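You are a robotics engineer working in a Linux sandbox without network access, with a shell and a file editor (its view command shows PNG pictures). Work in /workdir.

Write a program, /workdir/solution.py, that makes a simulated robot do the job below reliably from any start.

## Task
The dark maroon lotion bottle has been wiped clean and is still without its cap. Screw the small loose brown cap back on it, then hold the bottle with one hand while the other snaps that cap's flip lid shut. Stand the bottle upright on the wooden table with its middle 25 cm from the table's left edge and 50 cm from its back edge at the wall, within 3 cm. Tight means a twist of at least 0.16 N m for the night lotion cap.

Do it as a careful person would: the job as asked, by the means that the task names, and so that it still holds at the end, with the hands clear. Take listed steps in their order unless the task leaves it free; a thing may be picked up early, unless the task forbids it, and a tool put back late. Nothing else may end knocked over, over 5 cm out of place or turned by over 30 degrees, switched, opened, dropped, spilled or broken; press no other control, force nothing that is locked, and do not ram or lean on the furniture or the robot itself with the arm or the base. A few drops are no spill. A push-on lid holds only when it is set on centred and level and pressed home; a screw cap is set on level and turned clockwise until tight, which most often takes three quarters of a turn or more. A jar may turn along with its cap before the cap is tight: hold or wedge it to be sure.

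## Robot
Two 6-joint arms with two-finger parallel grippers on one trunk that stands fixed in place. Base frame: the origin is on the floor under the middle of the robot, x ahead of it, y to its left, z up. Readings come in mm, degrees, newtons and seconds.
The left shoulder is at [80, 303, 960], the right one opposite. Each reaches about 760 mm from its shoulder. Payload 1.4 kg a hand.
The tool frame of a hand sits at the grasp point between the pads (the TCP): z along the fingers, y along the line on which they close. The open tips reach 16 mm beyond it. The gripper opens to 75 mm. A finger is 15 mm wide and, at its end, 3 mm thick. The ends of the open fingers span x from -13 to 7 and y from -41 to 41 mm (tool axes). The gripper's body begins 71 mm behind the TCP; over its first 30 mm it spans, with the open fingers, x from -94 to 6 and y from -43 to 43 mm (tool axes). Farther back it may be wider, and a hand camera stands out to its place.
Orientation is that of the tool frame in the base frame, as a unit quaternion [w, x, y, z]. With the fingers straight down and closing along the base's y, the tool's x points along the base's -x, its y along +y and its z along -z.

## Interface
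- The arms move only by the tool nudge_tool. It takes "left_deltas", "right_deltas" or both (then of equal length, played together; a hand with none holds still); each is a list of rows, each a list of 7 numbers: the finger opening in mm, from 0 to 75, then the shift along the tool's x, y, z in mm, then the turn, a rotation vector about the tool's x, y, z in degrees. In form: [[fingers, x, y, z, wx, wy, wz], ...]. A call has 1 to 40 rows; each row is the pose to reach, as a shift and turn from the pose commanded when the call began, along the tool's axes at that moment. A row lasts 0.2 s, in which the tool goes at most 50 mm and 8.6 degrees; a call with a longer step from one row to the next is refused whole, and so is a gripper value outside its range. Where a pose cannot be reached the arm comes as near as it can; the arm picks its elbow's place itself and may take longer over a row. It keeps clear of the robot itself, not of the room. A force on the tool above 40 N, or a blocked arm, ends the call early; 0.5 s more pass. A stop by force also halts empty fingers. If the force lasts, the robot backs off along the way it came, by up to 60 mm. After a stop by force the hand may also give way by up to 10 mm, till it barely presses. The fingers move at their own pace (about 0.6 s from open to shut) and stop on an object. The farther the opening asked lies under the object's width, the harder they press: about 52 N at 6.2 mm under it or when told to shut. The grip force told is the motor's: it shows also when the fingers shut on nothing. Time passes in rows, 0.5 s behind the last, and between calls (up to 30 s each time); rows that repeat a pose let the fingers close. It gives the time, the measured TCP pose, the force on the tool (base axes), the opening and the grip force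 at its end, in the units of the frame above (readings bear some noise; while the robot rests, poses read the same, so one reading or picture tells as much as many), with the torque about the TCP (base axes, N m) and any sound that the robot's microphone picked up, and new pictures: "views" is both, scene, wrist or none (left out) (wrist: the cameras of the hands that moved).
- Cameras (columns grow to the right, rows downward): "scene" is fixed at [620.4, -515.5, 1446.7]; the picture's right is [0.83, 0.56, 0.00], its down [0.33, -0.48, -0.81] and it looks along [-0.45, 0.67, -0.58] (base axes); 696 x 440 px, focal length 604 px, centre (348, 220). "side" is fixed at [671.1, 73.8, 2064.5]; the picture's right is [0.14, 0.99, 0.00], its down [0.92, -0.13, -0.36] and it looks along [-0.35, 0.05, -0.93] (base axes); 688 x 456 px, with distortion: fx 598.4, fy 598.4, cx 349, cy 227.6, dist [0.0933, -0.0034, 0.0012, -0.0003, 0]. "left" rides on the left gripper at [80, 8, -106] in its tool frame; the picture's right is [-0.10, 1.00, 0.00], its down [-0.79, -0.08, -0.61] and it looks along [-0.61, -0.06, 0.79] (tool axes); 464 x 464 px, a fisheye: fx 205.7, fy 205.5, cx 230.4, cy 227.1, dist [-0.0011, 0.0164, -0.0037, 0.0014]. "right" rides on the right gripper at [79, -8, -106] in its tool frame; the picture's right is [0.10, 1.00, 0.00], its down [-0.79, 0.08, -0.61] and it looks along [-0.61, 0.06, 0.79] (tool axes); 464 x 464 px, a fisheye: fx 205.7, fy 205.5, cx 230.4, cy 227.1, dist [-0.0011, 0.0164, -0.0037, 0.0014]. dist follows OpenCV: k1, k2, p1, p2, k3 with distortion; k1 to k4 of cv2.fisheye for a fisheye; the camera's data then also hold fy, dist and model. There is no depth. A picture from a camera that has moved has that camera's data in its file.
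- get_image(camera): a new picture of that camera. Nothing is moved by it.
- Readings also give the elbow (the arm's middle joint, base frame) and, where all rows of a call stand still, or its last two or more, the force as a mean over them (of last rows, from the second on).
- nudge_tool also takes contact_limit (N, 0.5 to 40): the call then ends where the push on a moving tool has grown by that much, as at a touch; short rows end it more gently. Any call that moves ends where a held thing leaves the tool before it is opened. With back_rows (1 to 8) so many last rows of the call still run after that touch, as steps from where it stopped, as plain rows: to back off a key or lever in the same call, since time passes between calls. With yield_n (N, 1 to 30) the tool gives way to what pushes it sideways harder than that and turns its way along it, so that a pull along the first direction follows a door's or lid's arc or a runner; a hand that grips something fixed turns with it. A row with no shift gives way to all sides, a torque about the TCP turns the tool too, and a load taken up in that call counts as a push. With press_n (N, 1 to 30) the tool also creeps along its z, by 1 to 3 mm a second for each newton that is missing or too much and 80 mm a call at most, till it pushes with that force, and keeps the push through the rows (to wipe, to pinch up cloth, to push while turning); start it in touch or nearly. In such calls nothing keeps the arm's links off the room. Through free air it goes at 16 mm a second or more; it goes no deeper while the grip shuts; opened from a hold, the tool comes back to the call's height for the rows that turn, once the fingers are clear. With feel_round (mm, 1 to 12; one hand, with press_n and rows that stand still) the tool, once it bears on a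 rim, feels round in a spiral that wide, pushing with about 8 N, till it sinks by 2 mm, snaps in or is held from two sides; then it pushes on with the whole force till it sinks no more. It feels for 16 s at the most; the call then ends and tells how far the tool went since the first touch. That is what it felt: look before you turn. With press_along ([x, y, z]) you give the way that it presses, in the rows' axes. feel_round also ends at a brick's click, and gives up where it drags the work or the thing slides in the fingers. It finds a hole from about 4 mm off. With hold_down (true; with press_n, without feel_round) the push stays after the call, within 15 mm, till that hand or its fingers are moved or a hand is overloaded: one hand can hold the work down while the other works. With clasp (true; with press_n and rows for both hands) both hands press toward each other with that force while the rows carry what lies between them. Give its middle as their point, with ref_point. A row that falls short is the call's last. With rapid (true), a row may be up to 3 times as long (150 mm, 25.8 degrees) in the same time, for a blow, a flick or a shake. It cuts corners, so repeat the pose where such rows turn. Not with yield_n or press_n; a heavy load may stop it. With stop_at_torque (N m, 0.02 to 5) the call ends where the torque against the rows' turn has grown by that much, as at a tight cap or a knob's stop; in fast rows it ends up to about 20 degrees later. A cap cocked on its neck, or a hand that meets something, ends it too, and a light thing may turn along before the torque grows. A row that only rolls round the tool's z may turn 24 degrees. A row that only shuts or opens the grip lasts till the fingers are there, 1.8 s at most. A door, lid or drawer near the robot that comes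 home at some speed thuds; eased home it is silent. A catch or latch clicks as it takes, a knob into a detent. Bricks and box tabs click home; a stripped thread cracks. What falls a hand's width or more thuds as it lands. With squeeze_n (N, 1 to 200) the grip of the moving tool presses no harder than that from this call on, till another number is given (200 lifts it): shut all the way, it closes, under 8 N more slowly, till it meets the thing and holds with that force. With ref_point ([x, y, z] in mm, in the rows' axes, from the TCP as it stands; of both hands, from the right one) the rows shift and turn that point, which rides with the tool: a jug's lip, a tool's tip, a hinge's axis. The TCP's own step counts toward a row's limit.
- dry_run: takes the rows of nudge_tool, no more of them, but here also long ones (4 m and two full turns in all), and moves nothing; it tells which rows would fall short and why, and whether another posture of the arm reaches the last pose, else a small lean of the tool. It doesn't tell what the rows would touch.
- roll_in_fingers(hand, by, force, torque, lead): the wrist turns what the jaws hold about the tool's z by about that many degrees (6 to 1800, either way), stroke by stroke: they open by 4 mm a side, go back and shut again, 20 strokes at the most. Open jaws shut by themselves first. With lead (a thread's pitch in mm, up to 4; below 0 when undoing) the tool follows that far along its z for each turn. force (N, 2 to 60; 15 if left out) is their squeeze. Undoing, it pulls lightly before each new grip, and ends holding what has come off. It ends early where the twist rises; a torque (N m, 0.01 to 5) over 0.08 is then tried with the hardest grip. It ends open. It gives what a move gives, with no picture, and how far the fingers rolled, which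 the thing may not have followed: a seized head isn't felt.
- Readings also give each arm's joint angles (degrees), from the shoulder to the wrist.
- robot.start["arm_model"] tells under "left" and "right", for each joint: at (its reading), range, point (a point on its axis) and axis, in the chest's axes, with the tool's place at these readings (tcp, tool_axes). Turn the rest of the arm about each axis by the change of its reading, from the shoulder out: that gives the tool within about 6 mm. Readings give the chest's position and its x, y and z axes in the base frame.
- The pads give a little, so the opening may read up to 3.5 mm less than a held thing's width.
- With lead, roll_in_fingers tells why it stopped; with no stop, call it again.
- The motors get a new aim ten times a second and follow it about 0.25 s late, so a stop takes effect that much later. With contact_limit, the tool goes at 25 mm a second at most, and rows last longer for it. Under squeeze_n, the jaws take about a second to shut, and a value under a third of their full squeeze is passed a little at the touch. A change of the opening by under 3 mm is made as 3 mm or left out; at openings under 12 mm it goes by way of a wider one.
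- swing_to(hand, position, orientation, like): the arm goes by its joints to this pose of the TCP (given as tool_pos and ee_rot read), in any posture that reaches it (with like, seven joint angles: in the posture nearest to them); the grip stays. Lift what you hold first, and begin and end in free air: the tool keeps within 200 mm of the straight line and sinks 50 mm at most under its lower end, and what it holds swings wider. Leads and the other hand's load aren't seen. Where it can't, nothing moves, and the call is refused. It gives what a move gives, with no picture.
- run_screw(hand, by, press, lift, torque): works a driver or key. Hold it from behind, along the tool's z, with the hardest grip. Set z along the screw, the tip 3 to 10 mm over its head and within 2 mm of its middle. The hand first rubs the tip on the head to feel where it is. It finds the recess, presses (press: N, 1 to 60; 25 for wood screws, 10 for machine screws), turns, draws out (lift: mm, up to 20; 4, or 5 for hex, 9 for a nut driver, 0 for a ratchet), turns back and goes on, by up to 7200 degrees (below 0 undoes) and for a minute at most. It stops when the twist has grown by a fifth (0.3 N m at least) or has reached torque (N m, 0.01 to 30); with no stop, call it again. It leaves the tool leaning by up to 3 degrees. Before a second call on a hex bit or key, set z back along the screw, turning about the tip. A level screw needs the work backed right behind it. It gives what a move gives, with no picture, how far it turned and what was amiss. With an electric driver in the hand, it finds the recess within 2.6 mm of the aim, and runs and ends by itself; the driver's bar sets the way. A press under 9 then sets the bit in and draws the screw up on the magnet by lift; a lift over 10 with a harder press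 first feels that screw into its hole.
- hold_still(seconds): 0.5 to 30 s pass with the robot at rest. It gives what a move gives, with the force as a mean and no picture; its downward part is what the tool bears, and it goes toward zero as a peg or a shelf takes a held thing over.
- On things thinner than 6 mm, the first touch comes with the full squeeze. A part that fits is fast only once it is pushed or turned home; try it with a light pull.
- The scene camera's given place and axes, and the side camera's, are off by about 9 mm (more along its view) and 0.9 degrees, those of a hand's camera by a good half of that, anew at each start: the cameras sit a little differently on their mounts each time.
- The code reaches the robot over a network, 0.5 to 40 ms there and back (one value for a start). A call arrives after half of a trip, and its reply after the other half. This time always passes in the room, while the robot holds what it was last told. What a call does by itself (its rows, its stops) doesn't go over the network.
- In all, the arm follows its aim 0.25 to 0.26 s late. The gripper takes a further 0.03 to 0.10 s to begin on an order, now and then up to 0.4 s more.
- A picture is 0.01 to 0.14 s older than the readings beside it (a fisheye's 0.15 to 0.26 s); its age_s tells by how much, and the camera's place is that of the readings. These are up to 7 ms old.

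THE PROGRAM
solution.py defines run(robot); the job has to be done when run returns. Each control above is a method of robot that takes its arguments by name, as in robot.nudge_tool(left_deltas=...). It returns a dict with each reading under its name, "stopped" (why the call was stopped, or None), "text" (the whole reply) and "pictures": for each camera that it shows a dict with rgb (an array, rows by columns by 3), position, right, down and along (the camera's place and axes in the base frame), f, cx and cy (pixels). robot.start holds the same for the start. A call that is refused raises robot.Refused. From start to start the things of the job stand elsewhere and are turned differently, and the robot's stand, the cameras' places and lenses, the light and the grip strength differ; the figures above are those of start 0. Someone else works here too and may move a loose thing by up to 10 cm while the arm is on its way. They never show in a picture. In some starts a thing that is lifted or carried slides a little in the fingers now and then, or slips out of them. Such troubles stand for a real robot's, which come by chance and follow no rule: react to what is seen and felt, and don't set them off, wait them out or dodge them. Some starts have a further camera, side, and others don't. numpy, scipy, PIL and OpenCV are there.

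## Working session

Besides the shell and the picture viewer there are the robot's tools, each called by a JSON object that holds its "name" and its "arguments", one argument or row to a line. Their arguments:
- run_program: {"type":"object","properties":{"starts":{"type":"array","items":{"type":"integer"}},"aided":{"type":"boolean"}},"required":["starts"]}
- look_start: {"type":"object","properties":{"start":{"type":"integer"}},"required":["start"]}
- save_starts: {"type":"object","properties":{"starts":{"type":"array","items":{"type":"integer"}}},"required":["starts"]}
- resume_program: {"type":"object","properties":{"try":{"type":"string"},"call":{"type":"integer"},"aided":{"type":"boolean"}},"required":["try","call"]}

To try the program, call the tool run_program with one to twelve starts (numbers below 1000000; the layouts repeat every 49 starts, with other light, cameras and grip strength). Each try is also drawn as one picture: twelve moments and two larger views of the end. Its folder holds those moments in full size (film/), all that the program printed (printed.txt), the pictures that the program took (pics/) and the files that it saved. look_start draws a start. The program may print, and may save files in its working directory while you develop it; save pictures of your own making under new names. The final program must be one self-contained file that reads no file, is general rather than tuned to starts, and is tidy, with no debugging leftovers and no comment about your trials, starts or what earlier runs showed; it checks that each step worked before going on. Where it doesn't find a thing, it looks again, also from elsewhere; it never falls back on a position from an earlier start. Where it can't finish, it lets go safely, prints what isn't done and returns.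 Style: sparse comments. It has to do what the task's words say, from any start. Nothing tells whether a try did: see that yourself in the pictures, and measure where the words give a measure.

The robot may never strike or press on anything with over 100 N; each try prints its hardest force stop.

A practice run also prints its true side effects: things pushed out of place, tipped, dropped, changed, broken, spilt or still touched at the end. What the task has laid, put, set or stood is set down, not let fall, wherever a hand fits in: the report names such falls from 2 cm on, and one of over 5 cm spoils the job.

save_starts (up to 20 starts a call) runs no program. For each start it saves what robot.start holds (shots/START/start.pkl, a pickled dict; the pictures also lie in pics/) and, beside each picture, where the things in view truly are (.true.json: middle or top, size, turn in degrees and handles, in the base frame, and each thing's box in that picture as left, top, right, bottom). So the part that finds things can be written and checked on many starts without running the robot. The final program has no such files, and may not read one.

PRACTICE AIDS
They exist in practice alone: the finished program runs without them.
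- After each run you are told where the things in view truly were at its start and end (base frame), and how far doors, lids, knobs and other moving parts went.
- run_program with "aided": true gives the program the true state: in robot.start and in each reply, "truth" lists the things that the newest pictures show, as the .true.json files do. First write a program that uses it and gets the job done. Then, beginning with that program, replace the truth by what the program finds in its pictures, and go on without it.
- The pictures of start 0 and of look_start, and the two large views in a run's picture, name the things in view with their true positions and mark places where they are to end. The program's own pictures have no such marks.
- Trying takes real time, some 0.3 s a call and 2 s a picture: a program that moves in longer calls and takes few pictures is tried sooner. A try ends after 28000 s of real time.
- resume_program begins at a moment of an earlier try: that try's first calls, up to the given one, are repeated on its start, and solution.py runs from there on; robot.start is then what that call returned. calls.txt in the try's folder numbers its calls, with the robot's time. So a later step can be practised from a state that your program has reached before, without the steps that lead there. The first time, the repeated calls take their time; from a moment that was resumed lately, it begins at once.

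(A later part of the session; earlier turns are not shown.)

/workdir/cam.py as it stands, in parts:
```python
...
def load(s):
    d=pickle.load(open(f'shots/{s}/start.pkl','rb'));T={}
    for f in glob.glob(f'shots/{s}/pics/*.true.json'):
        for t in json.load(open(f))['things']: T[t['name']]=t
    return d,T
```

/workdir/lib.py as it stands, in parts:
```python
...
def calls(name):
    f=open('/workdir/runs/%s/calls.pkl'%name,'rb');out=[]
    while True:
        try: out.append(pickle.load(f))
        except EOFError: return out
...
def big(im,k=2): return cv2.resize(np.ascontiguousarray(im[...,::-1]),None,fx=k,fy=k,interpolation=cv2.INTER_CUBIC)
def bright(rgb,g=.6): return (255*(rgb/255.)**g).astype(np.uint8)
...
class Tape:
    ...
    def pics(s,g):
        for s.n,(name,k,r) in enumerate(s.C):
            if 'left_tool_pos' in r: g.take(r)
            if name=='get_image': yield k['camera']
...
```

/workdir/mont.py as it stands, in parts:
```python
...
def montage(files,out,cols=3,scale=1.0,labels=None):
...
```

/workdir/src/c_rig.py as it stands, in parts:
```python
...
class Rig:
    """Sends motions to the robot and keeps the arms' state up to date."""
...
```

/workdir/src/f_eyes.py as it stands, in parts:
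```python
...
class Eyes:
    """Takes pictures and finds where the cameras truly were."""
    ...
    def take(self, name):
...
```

```bash
cd /workdir && cat ph.py p1.py p1a.py p1b.py p1c.py | head -220; cat summ.py; python3 - <<'E'
import json
t=json.load(open('/workdir/shots/6/pics/000_scene.true.json')) if False else None
import glob
print(glob.glob('/workdir/shots/6/*'), glob.glob('/workdir/shots/6/pics/*'))
E
```

```text
sys.path.insert(0,'/workdir')
import os; _c=os.getcwd(); os.chdir('/workdir'); import herr; os.chdir(_c)
def setup(robot):
    global spy,g,L,R,T,say,pic,st,go
    spy=Spy(robot); g=Rig(spy); L,R=g.left,g.right; T=spy.truth; say=spy.say
    def pic(arm,learn=True):
        r=g.take(spy.get_image(camera=arm.name)) if False else spy.get_image(camera=arm.name)
        p=dict(r['pictures'][arm.name])
        if not learn: return
        cam=frame_from_axes(p['position'],[p['right'],p['down'],p['along']]); mount=inverse(arm.read)@cam
        e=arm.expected(arm.q)@mount
        p.update(position=e[:3,3],right=e[:3,0],down=e[:3,1],along=e[:3,2])
        pp,RR,c,z=herr.truepose(p,T['wooden table']); seen=frame(pp,RR)@inverse(mount)
        say('pic',arm.name,'c %.2f'%c,'innov',difference(seen,arm.expected(arm.q)),'err',difference(seen,arm.read))
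        if c>.4: arm.learn(arm.q,seen)
    def st(tag,arm):
        c=T['night lotion cap'];b=T['night lotion bottle'];l=T['night lotion flip lid']
        say(tag,'t',g.reply['t'],'p',arm.pose()[:3,3],'lag',difference(arm.read,arm.command),'g',arm.grip,'F',arm.force,'T',g.reply[arm.name+'_ft_torque'],'cap',c['centre'],c['yaw'],c['tilt'],'bot',b['centre'],b['yaw'],b['tilt'],'lid',l['now'])
    def go(arm,P,**k):
        g.line(arm,P,**k)
def run(robot):
    setup(robot)
    g.swing(R,R.solve(hand_pose([300,-350,980],0,90))); pic(R)
    g.swing(L,L.solve(hand_pose([300,200,970],0,90))); pic(L)
    go(L,hand_pose([330,110,950],0,90)); pic(L)
    c=np.array(T['night lotion cap']['centre']); az=T['night lotion cap']['yaw']+90
    P=hand_pose([c[0],c[1],768],az,90); P=P@frame([2,0,0])
    go(L,raised(P,70)); pic(L); go(L,raised(P,25),opening=55,pace=15); pic(L); go(L,P,pace=5); pic(L); st('at cap',L)
    g.jaws(L,0); pic(L); st('shut',L)
    held=inverse(L.pose())@upright([*T['night lotion cap']['centre'][:2],750],T['night lotion cap']['yaw']); say('held',held[:3,3],held[:3,2]*57)
    go(L,raised(P,80),pace=15); pic(L); st('lifted',L)
    go(L,hand_pose([300,250,960],0,90)); pic(L); st('away',L)
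    b=np.array(T['night lotion bottle']['centre']); by=wrap(T['night lotion bottle']['yaw']+28,180)-28
    H=hand_pose([b[0],b[1],826],np.clip(by,-33,-22),21,True)
    g.swing(R,R.solve(raised(H,110))); pic(R); go(R,raised(H,60),pace=15); pic(R); go(R,H,pace=10); pic(R); st('at bottle',R)
    g.jaws(R,0); pic(R); st('held',R)
    H2=hand_pose([395,60,826],-24,21,True); go(R,raised(H,15),pace=8); go(R,raised(H2,15),pace=20); pic(R); go(R,H2,pace=4); pic(R); st('moved',R)
    b=np.array(T['night lotion bottle']['centre'])
    A=upright([b[0],b[1],888],-90+55)@inverse(held)
    go(L,shifted(raised(A,30),110*heading(60))); go(L,raised(A,20)); pic(L); st('over',L)
    for i in range(3):
        go(L,A,pace=5); pic(L,False); pic(R,False); st('hover',L)
        d=np.subtract(T['night lotion bottle']['centre'],T['night lotion cap']['centre']); d[2]=0
        if np.abs(d).max()<1.5: break
        A=shifted(L.pose(),d); go(L,raised(A,12))
    for k in range(1,8):
        g.play(L,[raised(L.command,-3)]*2); pic(L,False); st('down',L)
    pic(R,False)
    say('--- turning')
    def twist(deg,pace=6,**k):
        c=np.array(T['night lotion cap']['centre']); ax=(L.pose()@held)[:3,3]
        P0=L.pose(); lag=L.command@inverse(L.read); n=int(abs(deg)/pace)+1
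        C0=L.command; Rd=L.read; X=Rd@inverse(P0)
        poses=[]
        off=difference(L.command,L.read)
        for i in range(1,n+1):
            q=L.solve(turned(P0,ax,-UP*deg*i/n),0); poses.append(shifted(L.forward(q)[0],off[:3]))
        return g.play(L,poses,**k)
    for i in range(6):
        twist(30); pic(L,False); st('turn',L)
    pic(R,False)
    say('=== regrip')
    for k in range(3):
        P=L.pose(); g.line(L,P); st('relaxed',L); g.jaws(L,75); pic(L); pic(R,False); st('open',L)
        c=np.array(T['night lotion cap']['centre'])
        A=upright(c-UP*9,-90+55)@inverse(held)
        B=upright(c-UP*9,-90+55-180)@inverse(held)
        path=[L.solve(turned(B,c,UP*a)) for a in range(0,181,6)]
        g.follow(L,path); pic(L); st('back',L); g.jaws(L,0); pic(L,False); st('shut',L)
        g.play(L,[raised(L.command,-8)])
        for i in range(6):
            twist(30); pic(L,False); st('turn',L)
            if abs(L.torque[2])>.35: break
        break
    say('+++ lid')
    P=L.pose(); g.line(L,P); g.jaws(L,75); pic(L); st('open',L)
    c=np.array(T['night lotion cap']['centre']); phi=T['night lotion cap']['yaw']+90; u=heading(phi)
    g.line(L,raised(L.pose(),60),pace=15); pic(L); st('up',L)
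    az=wrap(phi+180)
    def tip(r,z): return hand_pose(c+u*r+UP*(z-9+16),az,90)@frame([-3,0,0])
    g.line(L,tip(42,62),opening=0); g.jaws(L,0); pic(L); st('behind',L)
    g.line(L,tip(42,36),pace=8); pic(L); st('low',L)
    for r,z in ((32,36),(24,36),(16,36),(8,36),(0,35),(-5,32),(-6,27),(-6,22),(-6,17),(-6,12),(-6,7),(-6,2),(-6,-3),(-6,40)):
        g.line(L,tip(r,z),pace=5); pic(L,False); pic(R,False); st('push %d %d'%(r,z),L)
def run(robot):
    setup(robot)
    g.swing(R,R.solve(hand_pose([300,-350,980],0,90))); pic(R)
    g.swing(L,L.solve(hand_pose([300,200,970],0,90))); pic(L)
    go(L,hand_pose([330,110,950],0,90)); pic(L)
    c=np.array(T['night lotion cap']['centre']); az=T['night lotion cap']['yaw']+90
    P=hand_pose([c[0],c[1],768],az,90); P=P@frame([2,0,0])
    go(L,raised(P,70)); pic(L); go(L,raised(P,25),opening=55,pace=15); pic(L); go(L,P,pace=5); pic(L); st('at cap',L)
    g.jaws(L,0); pic(L); st('shut',L)
    held=inverse(L.pose())@upright([*T['night lotion cap']['centre'][:2],750],T['night lotion cap']['yaw']); say('held',held[:3,3],held[:3,2]*57)
    go(L,raised(P,80),pace=15); pic(L); st('lifted',L)
    go(L,hand_pose([300,250,960],0,90)); pic(L); st('away',L)
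    b=np.array(T['night lotion bottle']['centre']); by=wrap(T['night lotion bottle']['yaw']+28,180)-28
    H=hand_pose([b[0],b[1],826],np.clip(by,-33,-22),21,True)
    g.swing(R,R.solve(raised(H,110))); pic(R); go(R,raised(H,60),pace=15); pic(R); go(R,H,pace=10); pic(R); st('at bottle',R)
    g.jaws(R,0); pic(R); st('held',R)
    H2=hand_pose([395,60,826],-24,21,True); go(R,raised(H,15),pace=8); go(R,raised(H2,15),pace=20); pic(R); go(R,H2,pace=4); pic(R); st('moved',R)
    b=np.array(T['night lotion bottle']['centre'])
    A=upright([b[0],b[1],888],-90+55)@inverse(held)
    go(L,shifted(raised(A,30),110*heading(60))); go(L,raised(A,20)); pic(L); st('over',L)
    for i in range(3):
        go(L,A,pace=5); pic(L,False); pic(R,False); st('hover',L)
        d=np.subtract(T['night lotion bottle']['centre'],T['night lotion cap']['centre']); d[2]=0
        if np.abs(d).max()<1.5: break
        A=shifted(L.pose(),d); go(L,raised(A,12))
    for k in range(1,8):
        g.play(L,[raised(L.command,-3)]*2); pic(L,False); st('down',L)
    pic(R,False)
def run(robot):
    setup(robot)
    g.swing(R,R.solve(hand_pose([300,-350,980],0,90))); pic(R)
    g.swing(L,L.solve(hand_pose([300,200,970],0,90))); pic(L)
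    go(L,hand_pose([330,110,950],0,90)); pic(L)
    c=np.array(T['night lotion cap']['centre']); az=T['night lotion cap']['yaw']+90
    P=hand_pose([c[0],c[1],768],az,90); P=P@frame([2,0,0])
    go(L,raised(P,70)); pic(L); go(L,raised(P,25),opening=55,pace=15); pic(L); go(L,P,pace=5); pic(L); st('at cap',L)
    g.jaws(L,0); pic(L); st('shut',L)
    held=inverse(L.pose())@upright([*T['night lotion cap']['centre'][:2],750],T['night lotion cap']['yaw']); say('held',held[:3,3],held[:3,2]*57)
    go(L,raised(P,80),pace=15); pic(L); st('lifted',L)
    go(L,hand_pose([300,250,960],0,90)); pic(L); st('away',L)
    b=np.array(T['night lotion bottle']['centre']); by=wrap(T['night lotion bottle']['yaw']+28,180)-28
    H=hand_pose([b[0],b[1],826],np.clip(by,-33,-22),21,True)
    g.swing(R,R.solve(raised(H,110))); pic(R); go(R,raised(H,60),pace=15); pic(R); go(R,H,pace=10); pic(R); st('at bottle',R)
    g.jaws(R,0); pic(R); st('held',R)
    H2=hand_pose([395,60,826],-24,21,True); go(R,raised(H,15),pace=8); go(R,raised(H2,15),pace=20); pic(R); go(R,H2,pace=4); pic(R); st('moved',R)
    b=np.array(T['night lotion bottle']['centre'])
    A=upright([b[0],b[1],888],-90+55)@inverse(held)
    go(L,shifted(raised(A,30),110*heading(60))); go(L,raised(A,20)); pic(L); st('over',L)
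    for i in range(3):
        go(L,A,pace=5); pic(L,False); pic(R,False); st('hover',L)
        d=np.subtract(T['night lotion bottle']['centre'],T['night lotion cap']['centre']); d[2]=0
        if np.abs(d).max()<1.5: break
        A=shifted(L.pose(),d); go(L,raised(A,12))
    for k in range(1,8):
        g.play(L,[raised(L.command,-3)]*2); pic(L,False); st('down',L)
    pic(R,False)
    say('--- turning')
    def twist(deg,pace=6,**k):
        c=np.array(T['night lotion cap']['centre']); ax=(L.pose()@held)[:3,3]
        P0=L.pose(); lag=L.command@inverse(L.read); n=int(abs(deg)/pace)+1
        C0=L.command; Rd=L.read; X=Rd@inverse(P0)
        poses=[]
        off=difference(L.command,L.read)
        for i in range(1,n+1):
            q=L.solve(turned(P0,ax,-UP*deg*i/n),0); poses.append(shifted(L.forward(q)[0],off[:3]))
        return g.play(L,poses,**k)
    for i in range(6):
        twist(30); pic(L,False); st('turn',L)
    pic(R,False)
def run(robot):
    setup(robot)
    g.swing(R,R.solve(hand_pose([300,-350,980],0,90))); pic(R)
    g.swing(L,L.solve(hand_pose([300,200,970],0,90))); pic(L)
    go(L,hand_pose([330,110,950],0,90)); pic(L)
    c=np.array(T['night lotion cap']['centre']); az=T['night lotion cap']['yaw']+90
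    P=hand_pose([c[0],c[1],768],az,90); P=P@frame([2,0,0])
    go(L,raised(P,70)); pic(L); go(L,raised(P,25),opening=55,pace=15); pic(L); go(L,P,pace=5); pic(L); st('at cap',L)
    g.jaws(L,0); pic(L); st('shut',L)
    held=inverse(L.pose())@upright([*T['night lotion cap']['centre'][:2],750],T['night lotion cap']['yaw']); say('held',held[:3,3],held[:3,2]*57)
    go(L,raised(P,80),pace=15); pic(L); st('lifted',L)
    go(L,hand_pose([300,250,960],0,90)); pic(L); st('away',L)
    b=np.array(T['night lotion bottle']['centre']); by=wrap(T['night lotion bottle']['yaw']+28,180)-28
    H=hand_pose([b[0],b[1],826],np.clip(by,-33,-22),21,True)
    g.swing(R,R.solve(raised(H,110))); pic(R); go(R,raised(H,60),pace=15); pic(R); go(R,H,pace=10); pic(R); st('at bottle',R)
    g.jaws(R,0); pic(R); st('held',R)
    H2=hand_pose([395,60,826],-24,21,True); go(R,raised(H,15),pace=8); go(R,raised(H2,15),pace=20); pic(R); go(R,H2,pace=4); pic(R); st('moved',R)
    b=np.array(T['night lotion bottle']['centre'])
    A=upright([b[0],b[1],888],-90+55)@inverse(held)
    go(L,shifted(raised(A,30),110*heading(60))); go(L,raised(A,20)); pic(L); st('over',L)
    for i in range(3):
        go(L,A,pace=5); pic(L,False); pic(R,False); st('hover',L)
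        d=np.subtract(T['night lotion bottle']['centre'],T['night lotion cap']['centre']); d[2]=0
        if np.abs(d).max()<1.5: break
        A=shifted(L.pose(),d); go(L,raised(A,12))
    for k in range(1,8):
        g.play(L,[raised(L.command,-3)]*2); pic(L,False); st('down',L)
    pic(R,False)
    say('--- turning')
    def twist(deg,pace=6,**k):
        c=np.array(T['night lotion cap']['centre']); ax=(L.pose()@held)[:3,3]
        P0=L.pose(); lag=L.command@inverse(L.read); n=int(abs(deg)/pace)+1
        C0=L.command; Rd=L.read; X=Rd@inverse(P0)
        poses=[]
        off=difference(L.command,L.read)
        for i in range(1,n+1):
            q=L.solve(turned(P0,ax,-UP*deg*i/n),0); poses.append(shifted(L.forward(q)[0],off[:3]))
        return g.play(L,poses,**k)
    for i in range(6):
        twist(30); pic(L,False); st('turn',L)
    pic(R,False)
    say('=== regrip')
    for k in range(3):
        P=L.pose(); g.line(L,P); st('relaxed',L); g.jaws(L,75); pic(L); pic(R,False); st('open',L)
        c=np.array(T['night lotion cap']['centre'])
        A=upright(c-UP*9,-90+55)@inverse(held)
        B=upright(c-UP*9,-90+55-180)@inverse(held)
        path=[L.solve(turned(B,c,UP*a)) for a in range(0,181,6)]
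        g.follow(L,path); pic(L); st('back',L); g.jaws(L,0); pic(L,False); st('shut',L)
        g.play(L,[raised(L.command,-8)])
        for i in range(6):
            twist(30); pic(L,False); st('turn',L)
            if abs(L.torque[2])>.35: break
        break
import json,glob,pickle,numpy as np,os
for s in sorted(int(x) for x in os.listdir('shots')):
    T={}
    for f in glob.glob(f'shots/{s}/pics/*.true.json'):
        for t in json.load(open(f))['things']: T[t['name']]=t
    d=pickle.load(open(f'shots/{s}/start.pkl','rb'))
    b=T.get('night lotion bottle');c=T.get('night lotion cap');l=T.get('night lotion flip lid');tb=T.get('wooden table')
    print(s,'B',b and (b['centre'],b['size'],b['yaw']),'C',c and (c['centre'],c['size'],c['yaw'],c['tilt']),'L',l and (l['now']),'T',tb and (tb['top'],tb['size'],tb['yaw']),'side' in d['pictures'])
    print('     L',d['left_tool_pos'],'R',d['right_tool_pos'],d['chest position'],[ (n,t['centre']) for n,t in T.items() if 'night' not in n and 'cap' not in n and 'lid' not in n and 'centre' in t])
['/workdir/shots/6/start.pkl', '/workdir/shots/6/pics'] ['/workdir/shots/6/pics/000_scene.png', '/workdir/shots/6/pics/000_left.json', '/workdir/shots/6/pics/000_left.png', '/workdir/shots/6/pics/000_side.true.json', '/workdir/shots/6/pics/000_scene.json', '/workdir/shots/6/pics/000_scene.true.json', '/workdir/shots/6/pics/000_right.true.json', '/workdir/shots/6/pics/000_right.png', '/workdir/shots/6/pics/000_left.true.json', '/workdir/shots/6/pics/000_side.json', '/workdir/shots/6/pics/000_right.json', '/workdir/shots/6/pics/000_side.png']
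```

View /workdir/start0/pics/000_scene.png

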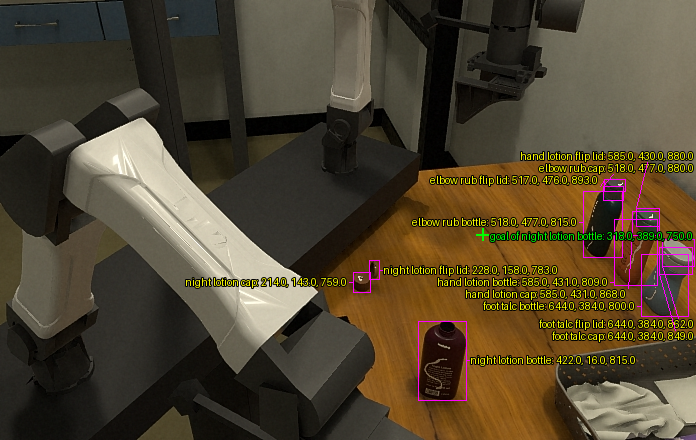

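```bash
cd /workdir && python3 - <<'E'
import json,glob,pickle,numpy as np,os
for s in range(49):
    T={}
    for f in glob.glob(f'shots/{s}/pics/*.true.json'):
        for t in json.load(open(f))['things']: T[t['name']]=t
    b=T.get('night lotion bottle');c=T.get('night lotion cap');tb=T.get('wooden table')
    g=T.get('goal of night lotion bottle')
    ya=np.radians(tb['yaw']);u=np.array([np.cos(ya),np.sin(ya)]);v=np.array([-u[1],u[0]]);G=np.array(tb['top'][:2])-380*u+3*v
    print(s,'B',b and (int(b['centre'][0]),int(b['centre'][1]),int(b['yaw'])),'C',c and (int(c['centre'][0]),int(c['centre'][1]),int(c['yaw'])+90),'T',int(tb['yaw']),'G',G.round().astype(int), 'd',b and c and int(np.hypot(*np.subtract(b['centre'],c['centre'])[:2])))
print(json.dumps(T['night lotion bottle']),json.dumps(T['night lotion cap']),json.dumps(T['night lotion flip lid']))
E
```

```text
0 B (422, 16, 22) C (214, 143, 45) T -45 G [318 389] d 243
1 B (325, -48, -164) C (300, 70, 0) T -90 G [501 100] d 120
2 B (383, -47, -172) C (350, 42, 0) T -90 G [551 100] d 94
3 B (434, -64, -174) C (370, 125, -45) T -135 G [672 -35] d 199
4 B (494, 63, 1) C (300, 155, 0) T -90 G [500 100] d 214
5 B (445, -116, 123) C (393, 50, 0) T -90 G [500 150] d 173
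6 B (401, -21, 141) C (350, 94, 0) T -90 G [551  50] d 125
7 B (670, -96, 73) C (468, 0, 0) T -90 G [550 100] d 223
8 B (262, -98, 55) C (268, 50, 0) T -90 G [500 150] d 148
9 B (377, -98, -148) C (339, 0, 0) T -90 G [600 100] d 105
10 B (504, 47, -56) C (400, 143, 0) T -90 G [601  50] d 141
11 B (566, -104, 64) C (453, 50, 0) T -90 G [550 150] d 191
12 B (397, -144, -168) C (300, -30, 0) T -90 G [500 150] d 149
13 B (632, 13, 140) C (550, -153, 90) T 0 G [450 201] d 185
14 B (430, -201, -160) C (322, 0, 0) T -90 G [600 100] d 228
15 B (446, -194, 125) C (362, 50, 0) T -90 G [600 150] d 258
16 B (417, 26, 77) C (400, 151, 0) T -90 G [600 100] d 126
17 B (610, -165, 12) C (481, -50, 0) T -90 G [550  50] d 172
18 B (463, -209, 175) C (362, -50, 0) T -90 G [500  50] d 188
19 B (598, -147, -129) C (541, -50, 0) T -90 G [600  50] d 112
20 B (486, -81, -134) C (350, 123, 0) T -90 G [550  50] d 245
21 B (637, -143, -57) C (550, -124, 90) T 0 G [450 201] d 89
22 B (453, -217, 40) C (411, 0, 0) T -90 G [550 100] d 221
23 B (436, -181, 166) C (281, -50, 0) T -90 G [550  50] d 202
24 B (391, -21, -114) C (350, 131, 0) T -90 G [550 100] d 157
25 B (382, -66, -157) C (265, 50, 0) T -90 G [500 150] d 164
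26 B (386, -221, 108) C (400, -41, 0) T -90 G [600 100] d 180
27 B (633, -138, -24) C (420, -75, 45) T -45 G [601 248] d 222
28 B (387, -216, 90) C (350, -71, 0) T -90 G [550 100] d 149
29 B (576, -108, 50) C (364, 0, 0) T -90 G [500 100] d 237
30 B (591, -74, 137) C (530, 50, 0) T -90 G [601 150] d 138
31 B (613, -192, 162) C (421, 0, 0) T -90 G [550 100] d 271Traceback (most recent call last):
  File "<stdin>", line 8, in <module>
TypeError: 'NoneType' object is not subscriptable
```

```bash
cd /workdir && cat mont.py && python3 - <<'E'
from lib import *
t=Tape('018_start44');g=Rig(t);e=Eyes(g);V=[e.take(c) for c in t.pics(g)]
ims=[bright(v.rgb)[...,::-1] for v in V]
print([v.name for v in V])
montage([cv2.resize(i,(464,464*i.shape[0]//i.shape[1])) for i in ims],'v/a.png',4)
E
```

```text
import sys,cv2,numpy as np
def montage(files,out,cols=3,scale=1.0,labels=None):
    ims=[cv2.imread(f) if isinstance(f,str) else f for f in files]
    ims=[cv2.resize(i,None,fx=scale,fy=scale,interpolation=cv2.INTER_AREA if scale<1 else cv2.INTER_CUBIC) for i in ims]
    h=max(i.shape[0] for i in ims);w=max(i.shape[1] for i in ims)
    rows=(len(ims)+cols-1)//cols
    M=np.zeros((rows*h,cols*w,3),np.uint8)
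    for k,i in enumerate(ims):
        i=i.copy()
        if labels: cv2.putText(i,str(labels[k]),(4,16),0,0.55,(0,255,255),1)
        M[k//cols*h:k//cols*h+i.shape[0],k%cols*w:k%cols*w+i.shape[1]]=i
    cv2.imwrite(out,M)
['left', 'right', 'scene', 'side', 'left', 'left', 'left', 'right', 'right', 'right']
```

View /workdir/v/a.png

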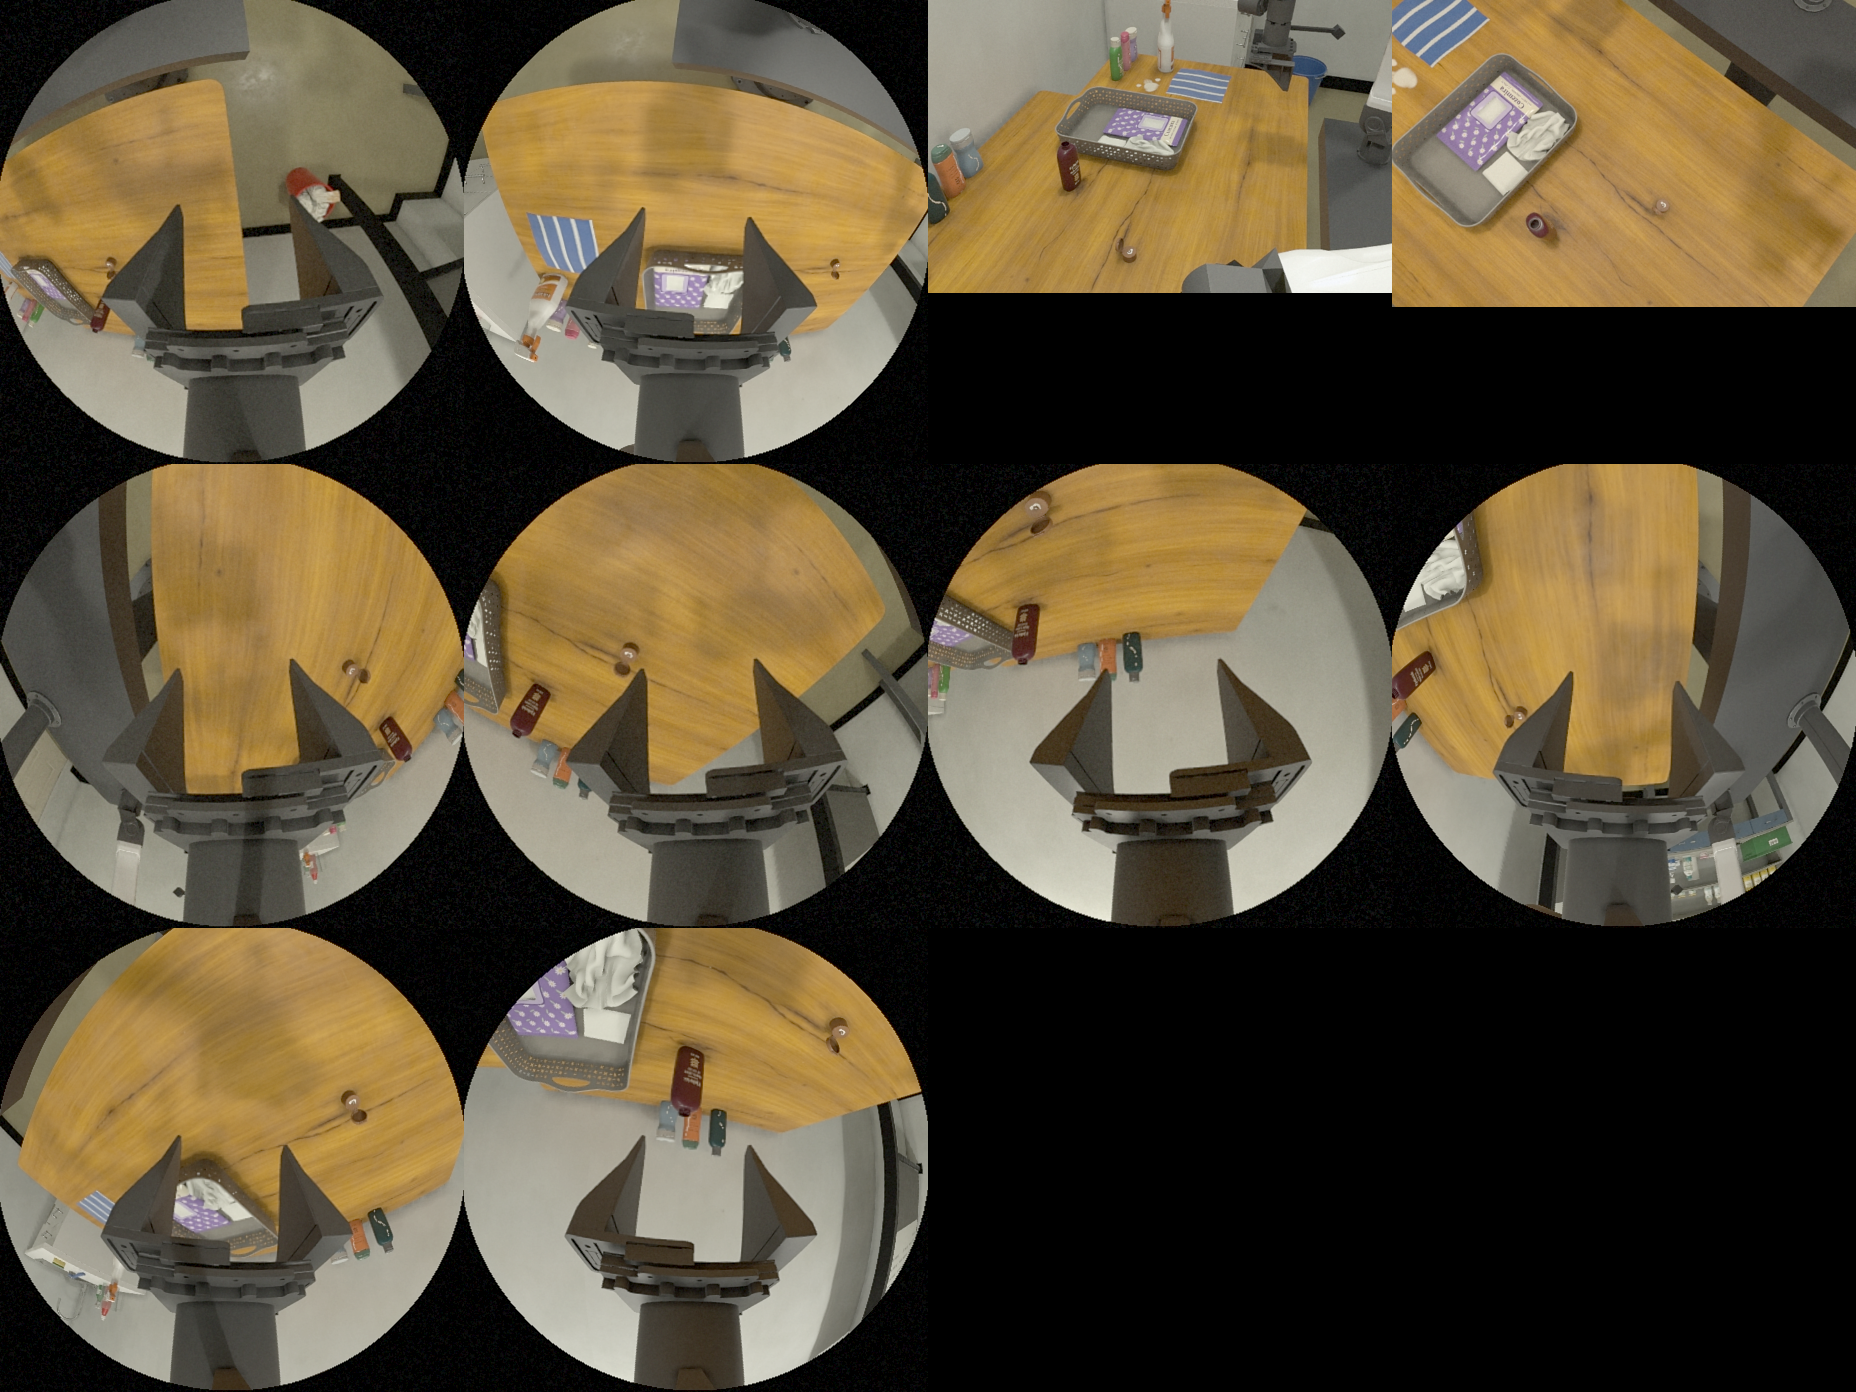

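```bash
cd /workdir && python3 - <<'E'
import json,glob,pickle,numpy as np,os
for s in range(32,49):
    T={}
    for f in glob.glob(f'shots/{s}/pics/*.true.json'):
        for t in json.load(open(f))['things']: T[t['name']]=t
    b=T.get('night lotion bottle');c=T.get('night lotion cap');tb=T.get('wooden table')
    G=None
    if tb:
      ya=np.radians(tb['yaw']);u=np.array([np.cos(ya),np.sin(ya)]);v=np.array([-u[1],u[0]]);G=(np.array(tb['top'][:2])-380*u+3*v).round().astype(int)
    print(s,'B',b and (int(b['centre'][0]),int(b['centre'][1]),int(b['yaw'])),'C',c and (int(c['centre'][0]),int(c['centre'][1]),int(c['yaw'])+90),'T',tb and int(tb['yaw']),'G',G)
print(json.dumps(T['night lotion bottle']),json.dumps(T['night lotion cap']),json.dumps(T['night lotion flip lid']))
print(list(T))
E
```

```text
32 B (431, -213, 76) C (415, -50, 0) T None G None
33 B (568, -100, 20) C (538, 0, 0) T -90 G [600 100]
34 B (401, 84, -150) C (209, 209, 45) T -45 G [318 460]
35 B (520, -85, -34) C (300, 63, 0) T -90 G [501  50]
36 B (505, -172, -95) C (405, -50, 0) T -90 G [500  50]
37 B (399, -105, 152) C (300, 29, 0) T -90 G [500  50]
38 B (418, -172, -55) C (384, 0, 0) T -90 G [500 100]
39 B (322, -59, -141) C (300, 115, 0) T -90 G [500 100]
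40 B (435, -134, -59) C (295, 0, 0) T -90 G [650 100]
41 B (488, -165, -141) C (350, -4, 0) T -90 G [550 150]
42 B (517, -202, 160) C (447, 0, 0) T -90 G [500 100]
43 B (420, -94, -67) C (400, 55, 0) T -90 G [600 100]
44 B (740, -110, 79) C (532, 50, 0) T -90 G [550 150]
45 B (502, 72, 123) C (350, 190, 0) T -90 G [550 150]
46 B (446, -88, 77) C (406, 50, 0) T -90 G [550 150]
47 B (599, -72, -102) C (451, 50, 0) T -90 G [500 150]
48 B (526, -8, -54) C (350, 83, 0) T -90 G [550 100]
{"name": "night lotion bottle", "centre": [526.0, -8.0, 815.0], "size": [56.0, 35.0, 130.0], "yaw": -54.0, "tilt": 0, "foot_top_z": [750.0, 880.0], "box": [116, 220, 151, 275]} {"name": "night lotion cap", "centre": [350.0, 83.0, 759.0], "size": [31.0, 30.0, 18.0], "yaw": -90.0, "tilt": 0, "foot_top_z": [750.0, 768.0], "box": [146, 142, 167, 162]} {"name": "night lotion flip lid", "centre": [371.0, 83.0, 783.0], "handles": [[372.0, 83.0, 798.0]], "moves": "turns", "axis": [0.0, 1.0, 0.0], "pivot": [365.0, 83.0, 769.0], "now": 100.0, "shut_open": [0.0, 150.0], "box": [146, 160, 164, 175]}
['night lotion bottle', 'night lotion flip lid', 'wooden table', 'night lotion cap', 'crumpled wet wipe', 'fresh wet wipe', 'pack of wet wipes', 'plastic basket']
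```

```bash
cd /workdir && python3 - <<'E'
from lib import *
C=calls('017_start6')
P=[(n,k['camera']) for n,(name,k,r) in enumerate(C) if name=='get_image']
print(P)
def crop(n,x0=130,y0=130,s=200):
    c=C[n][1]['camera'];im=C[n][2]['pictures'][c]['rgb'][y0:y0+s,x0:x0+s]
    return big(bright(im,.7),2.3)
sel=[P[i][0] for i in (3,4,5,6,7,9,10,11,12,15,16,17)]
montage([crop(n) for n in sel],'v/a.png',4,labels=sel)
E
```

```text
[(2, 'right'), (4, 'left'), (6, 'left'), (8, 'left'), (10, 'left'), (12, 'left'), (14, 'left'), (16, 'left'), (18, 'left'), (20, 'right'), (22, 'right'), (24, 'right'), (26, 'right'), (29, 'right'), (31, 'right'), (34, 'left'), (36, 'left'), (37, 'right'), (39, 'left'), (41, 'left'), (43, 'left'), (45, 'left'), (47, 'left'), (49, 'left'), (51, 'left'), (52, 'right'), (54, 'left'), (56, 'left'), (58, 'left'), (60, 'left'), (62, 'left'), (64, 'left'), (65, 'right'), (68, 'left'), (69, 'right'), (71, 'left'), (73, 'left'), (76, 'left'), (78, 'left'), (80, 'left'), (82, 'left'), (84, 'left'), (86, 'left'), (89, 'left'), (91, 'left'), (94, 'left'), (96, 'left'), (98, 'left'), (99, 'right'), (101, 'left'), (102, 'right'), (104, 'left'), (105, 'right'), (107, 'left'), (108, 'right'), (110, 'left'), (111, 'right'), (113, 'left'), (114, 'right'), (116, 'left'), (117, 'right'), (119, 'left'), (120, 'right'), (122, 'left'), (123, 'right'), (125, 'left'), (126, 'right'), (128, 'left'), (129, 'right'), (131, 'left'), (132, 'right'), (134, 'left'), (135, 'right'), (137, 'left'), (138, 'right')]
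```

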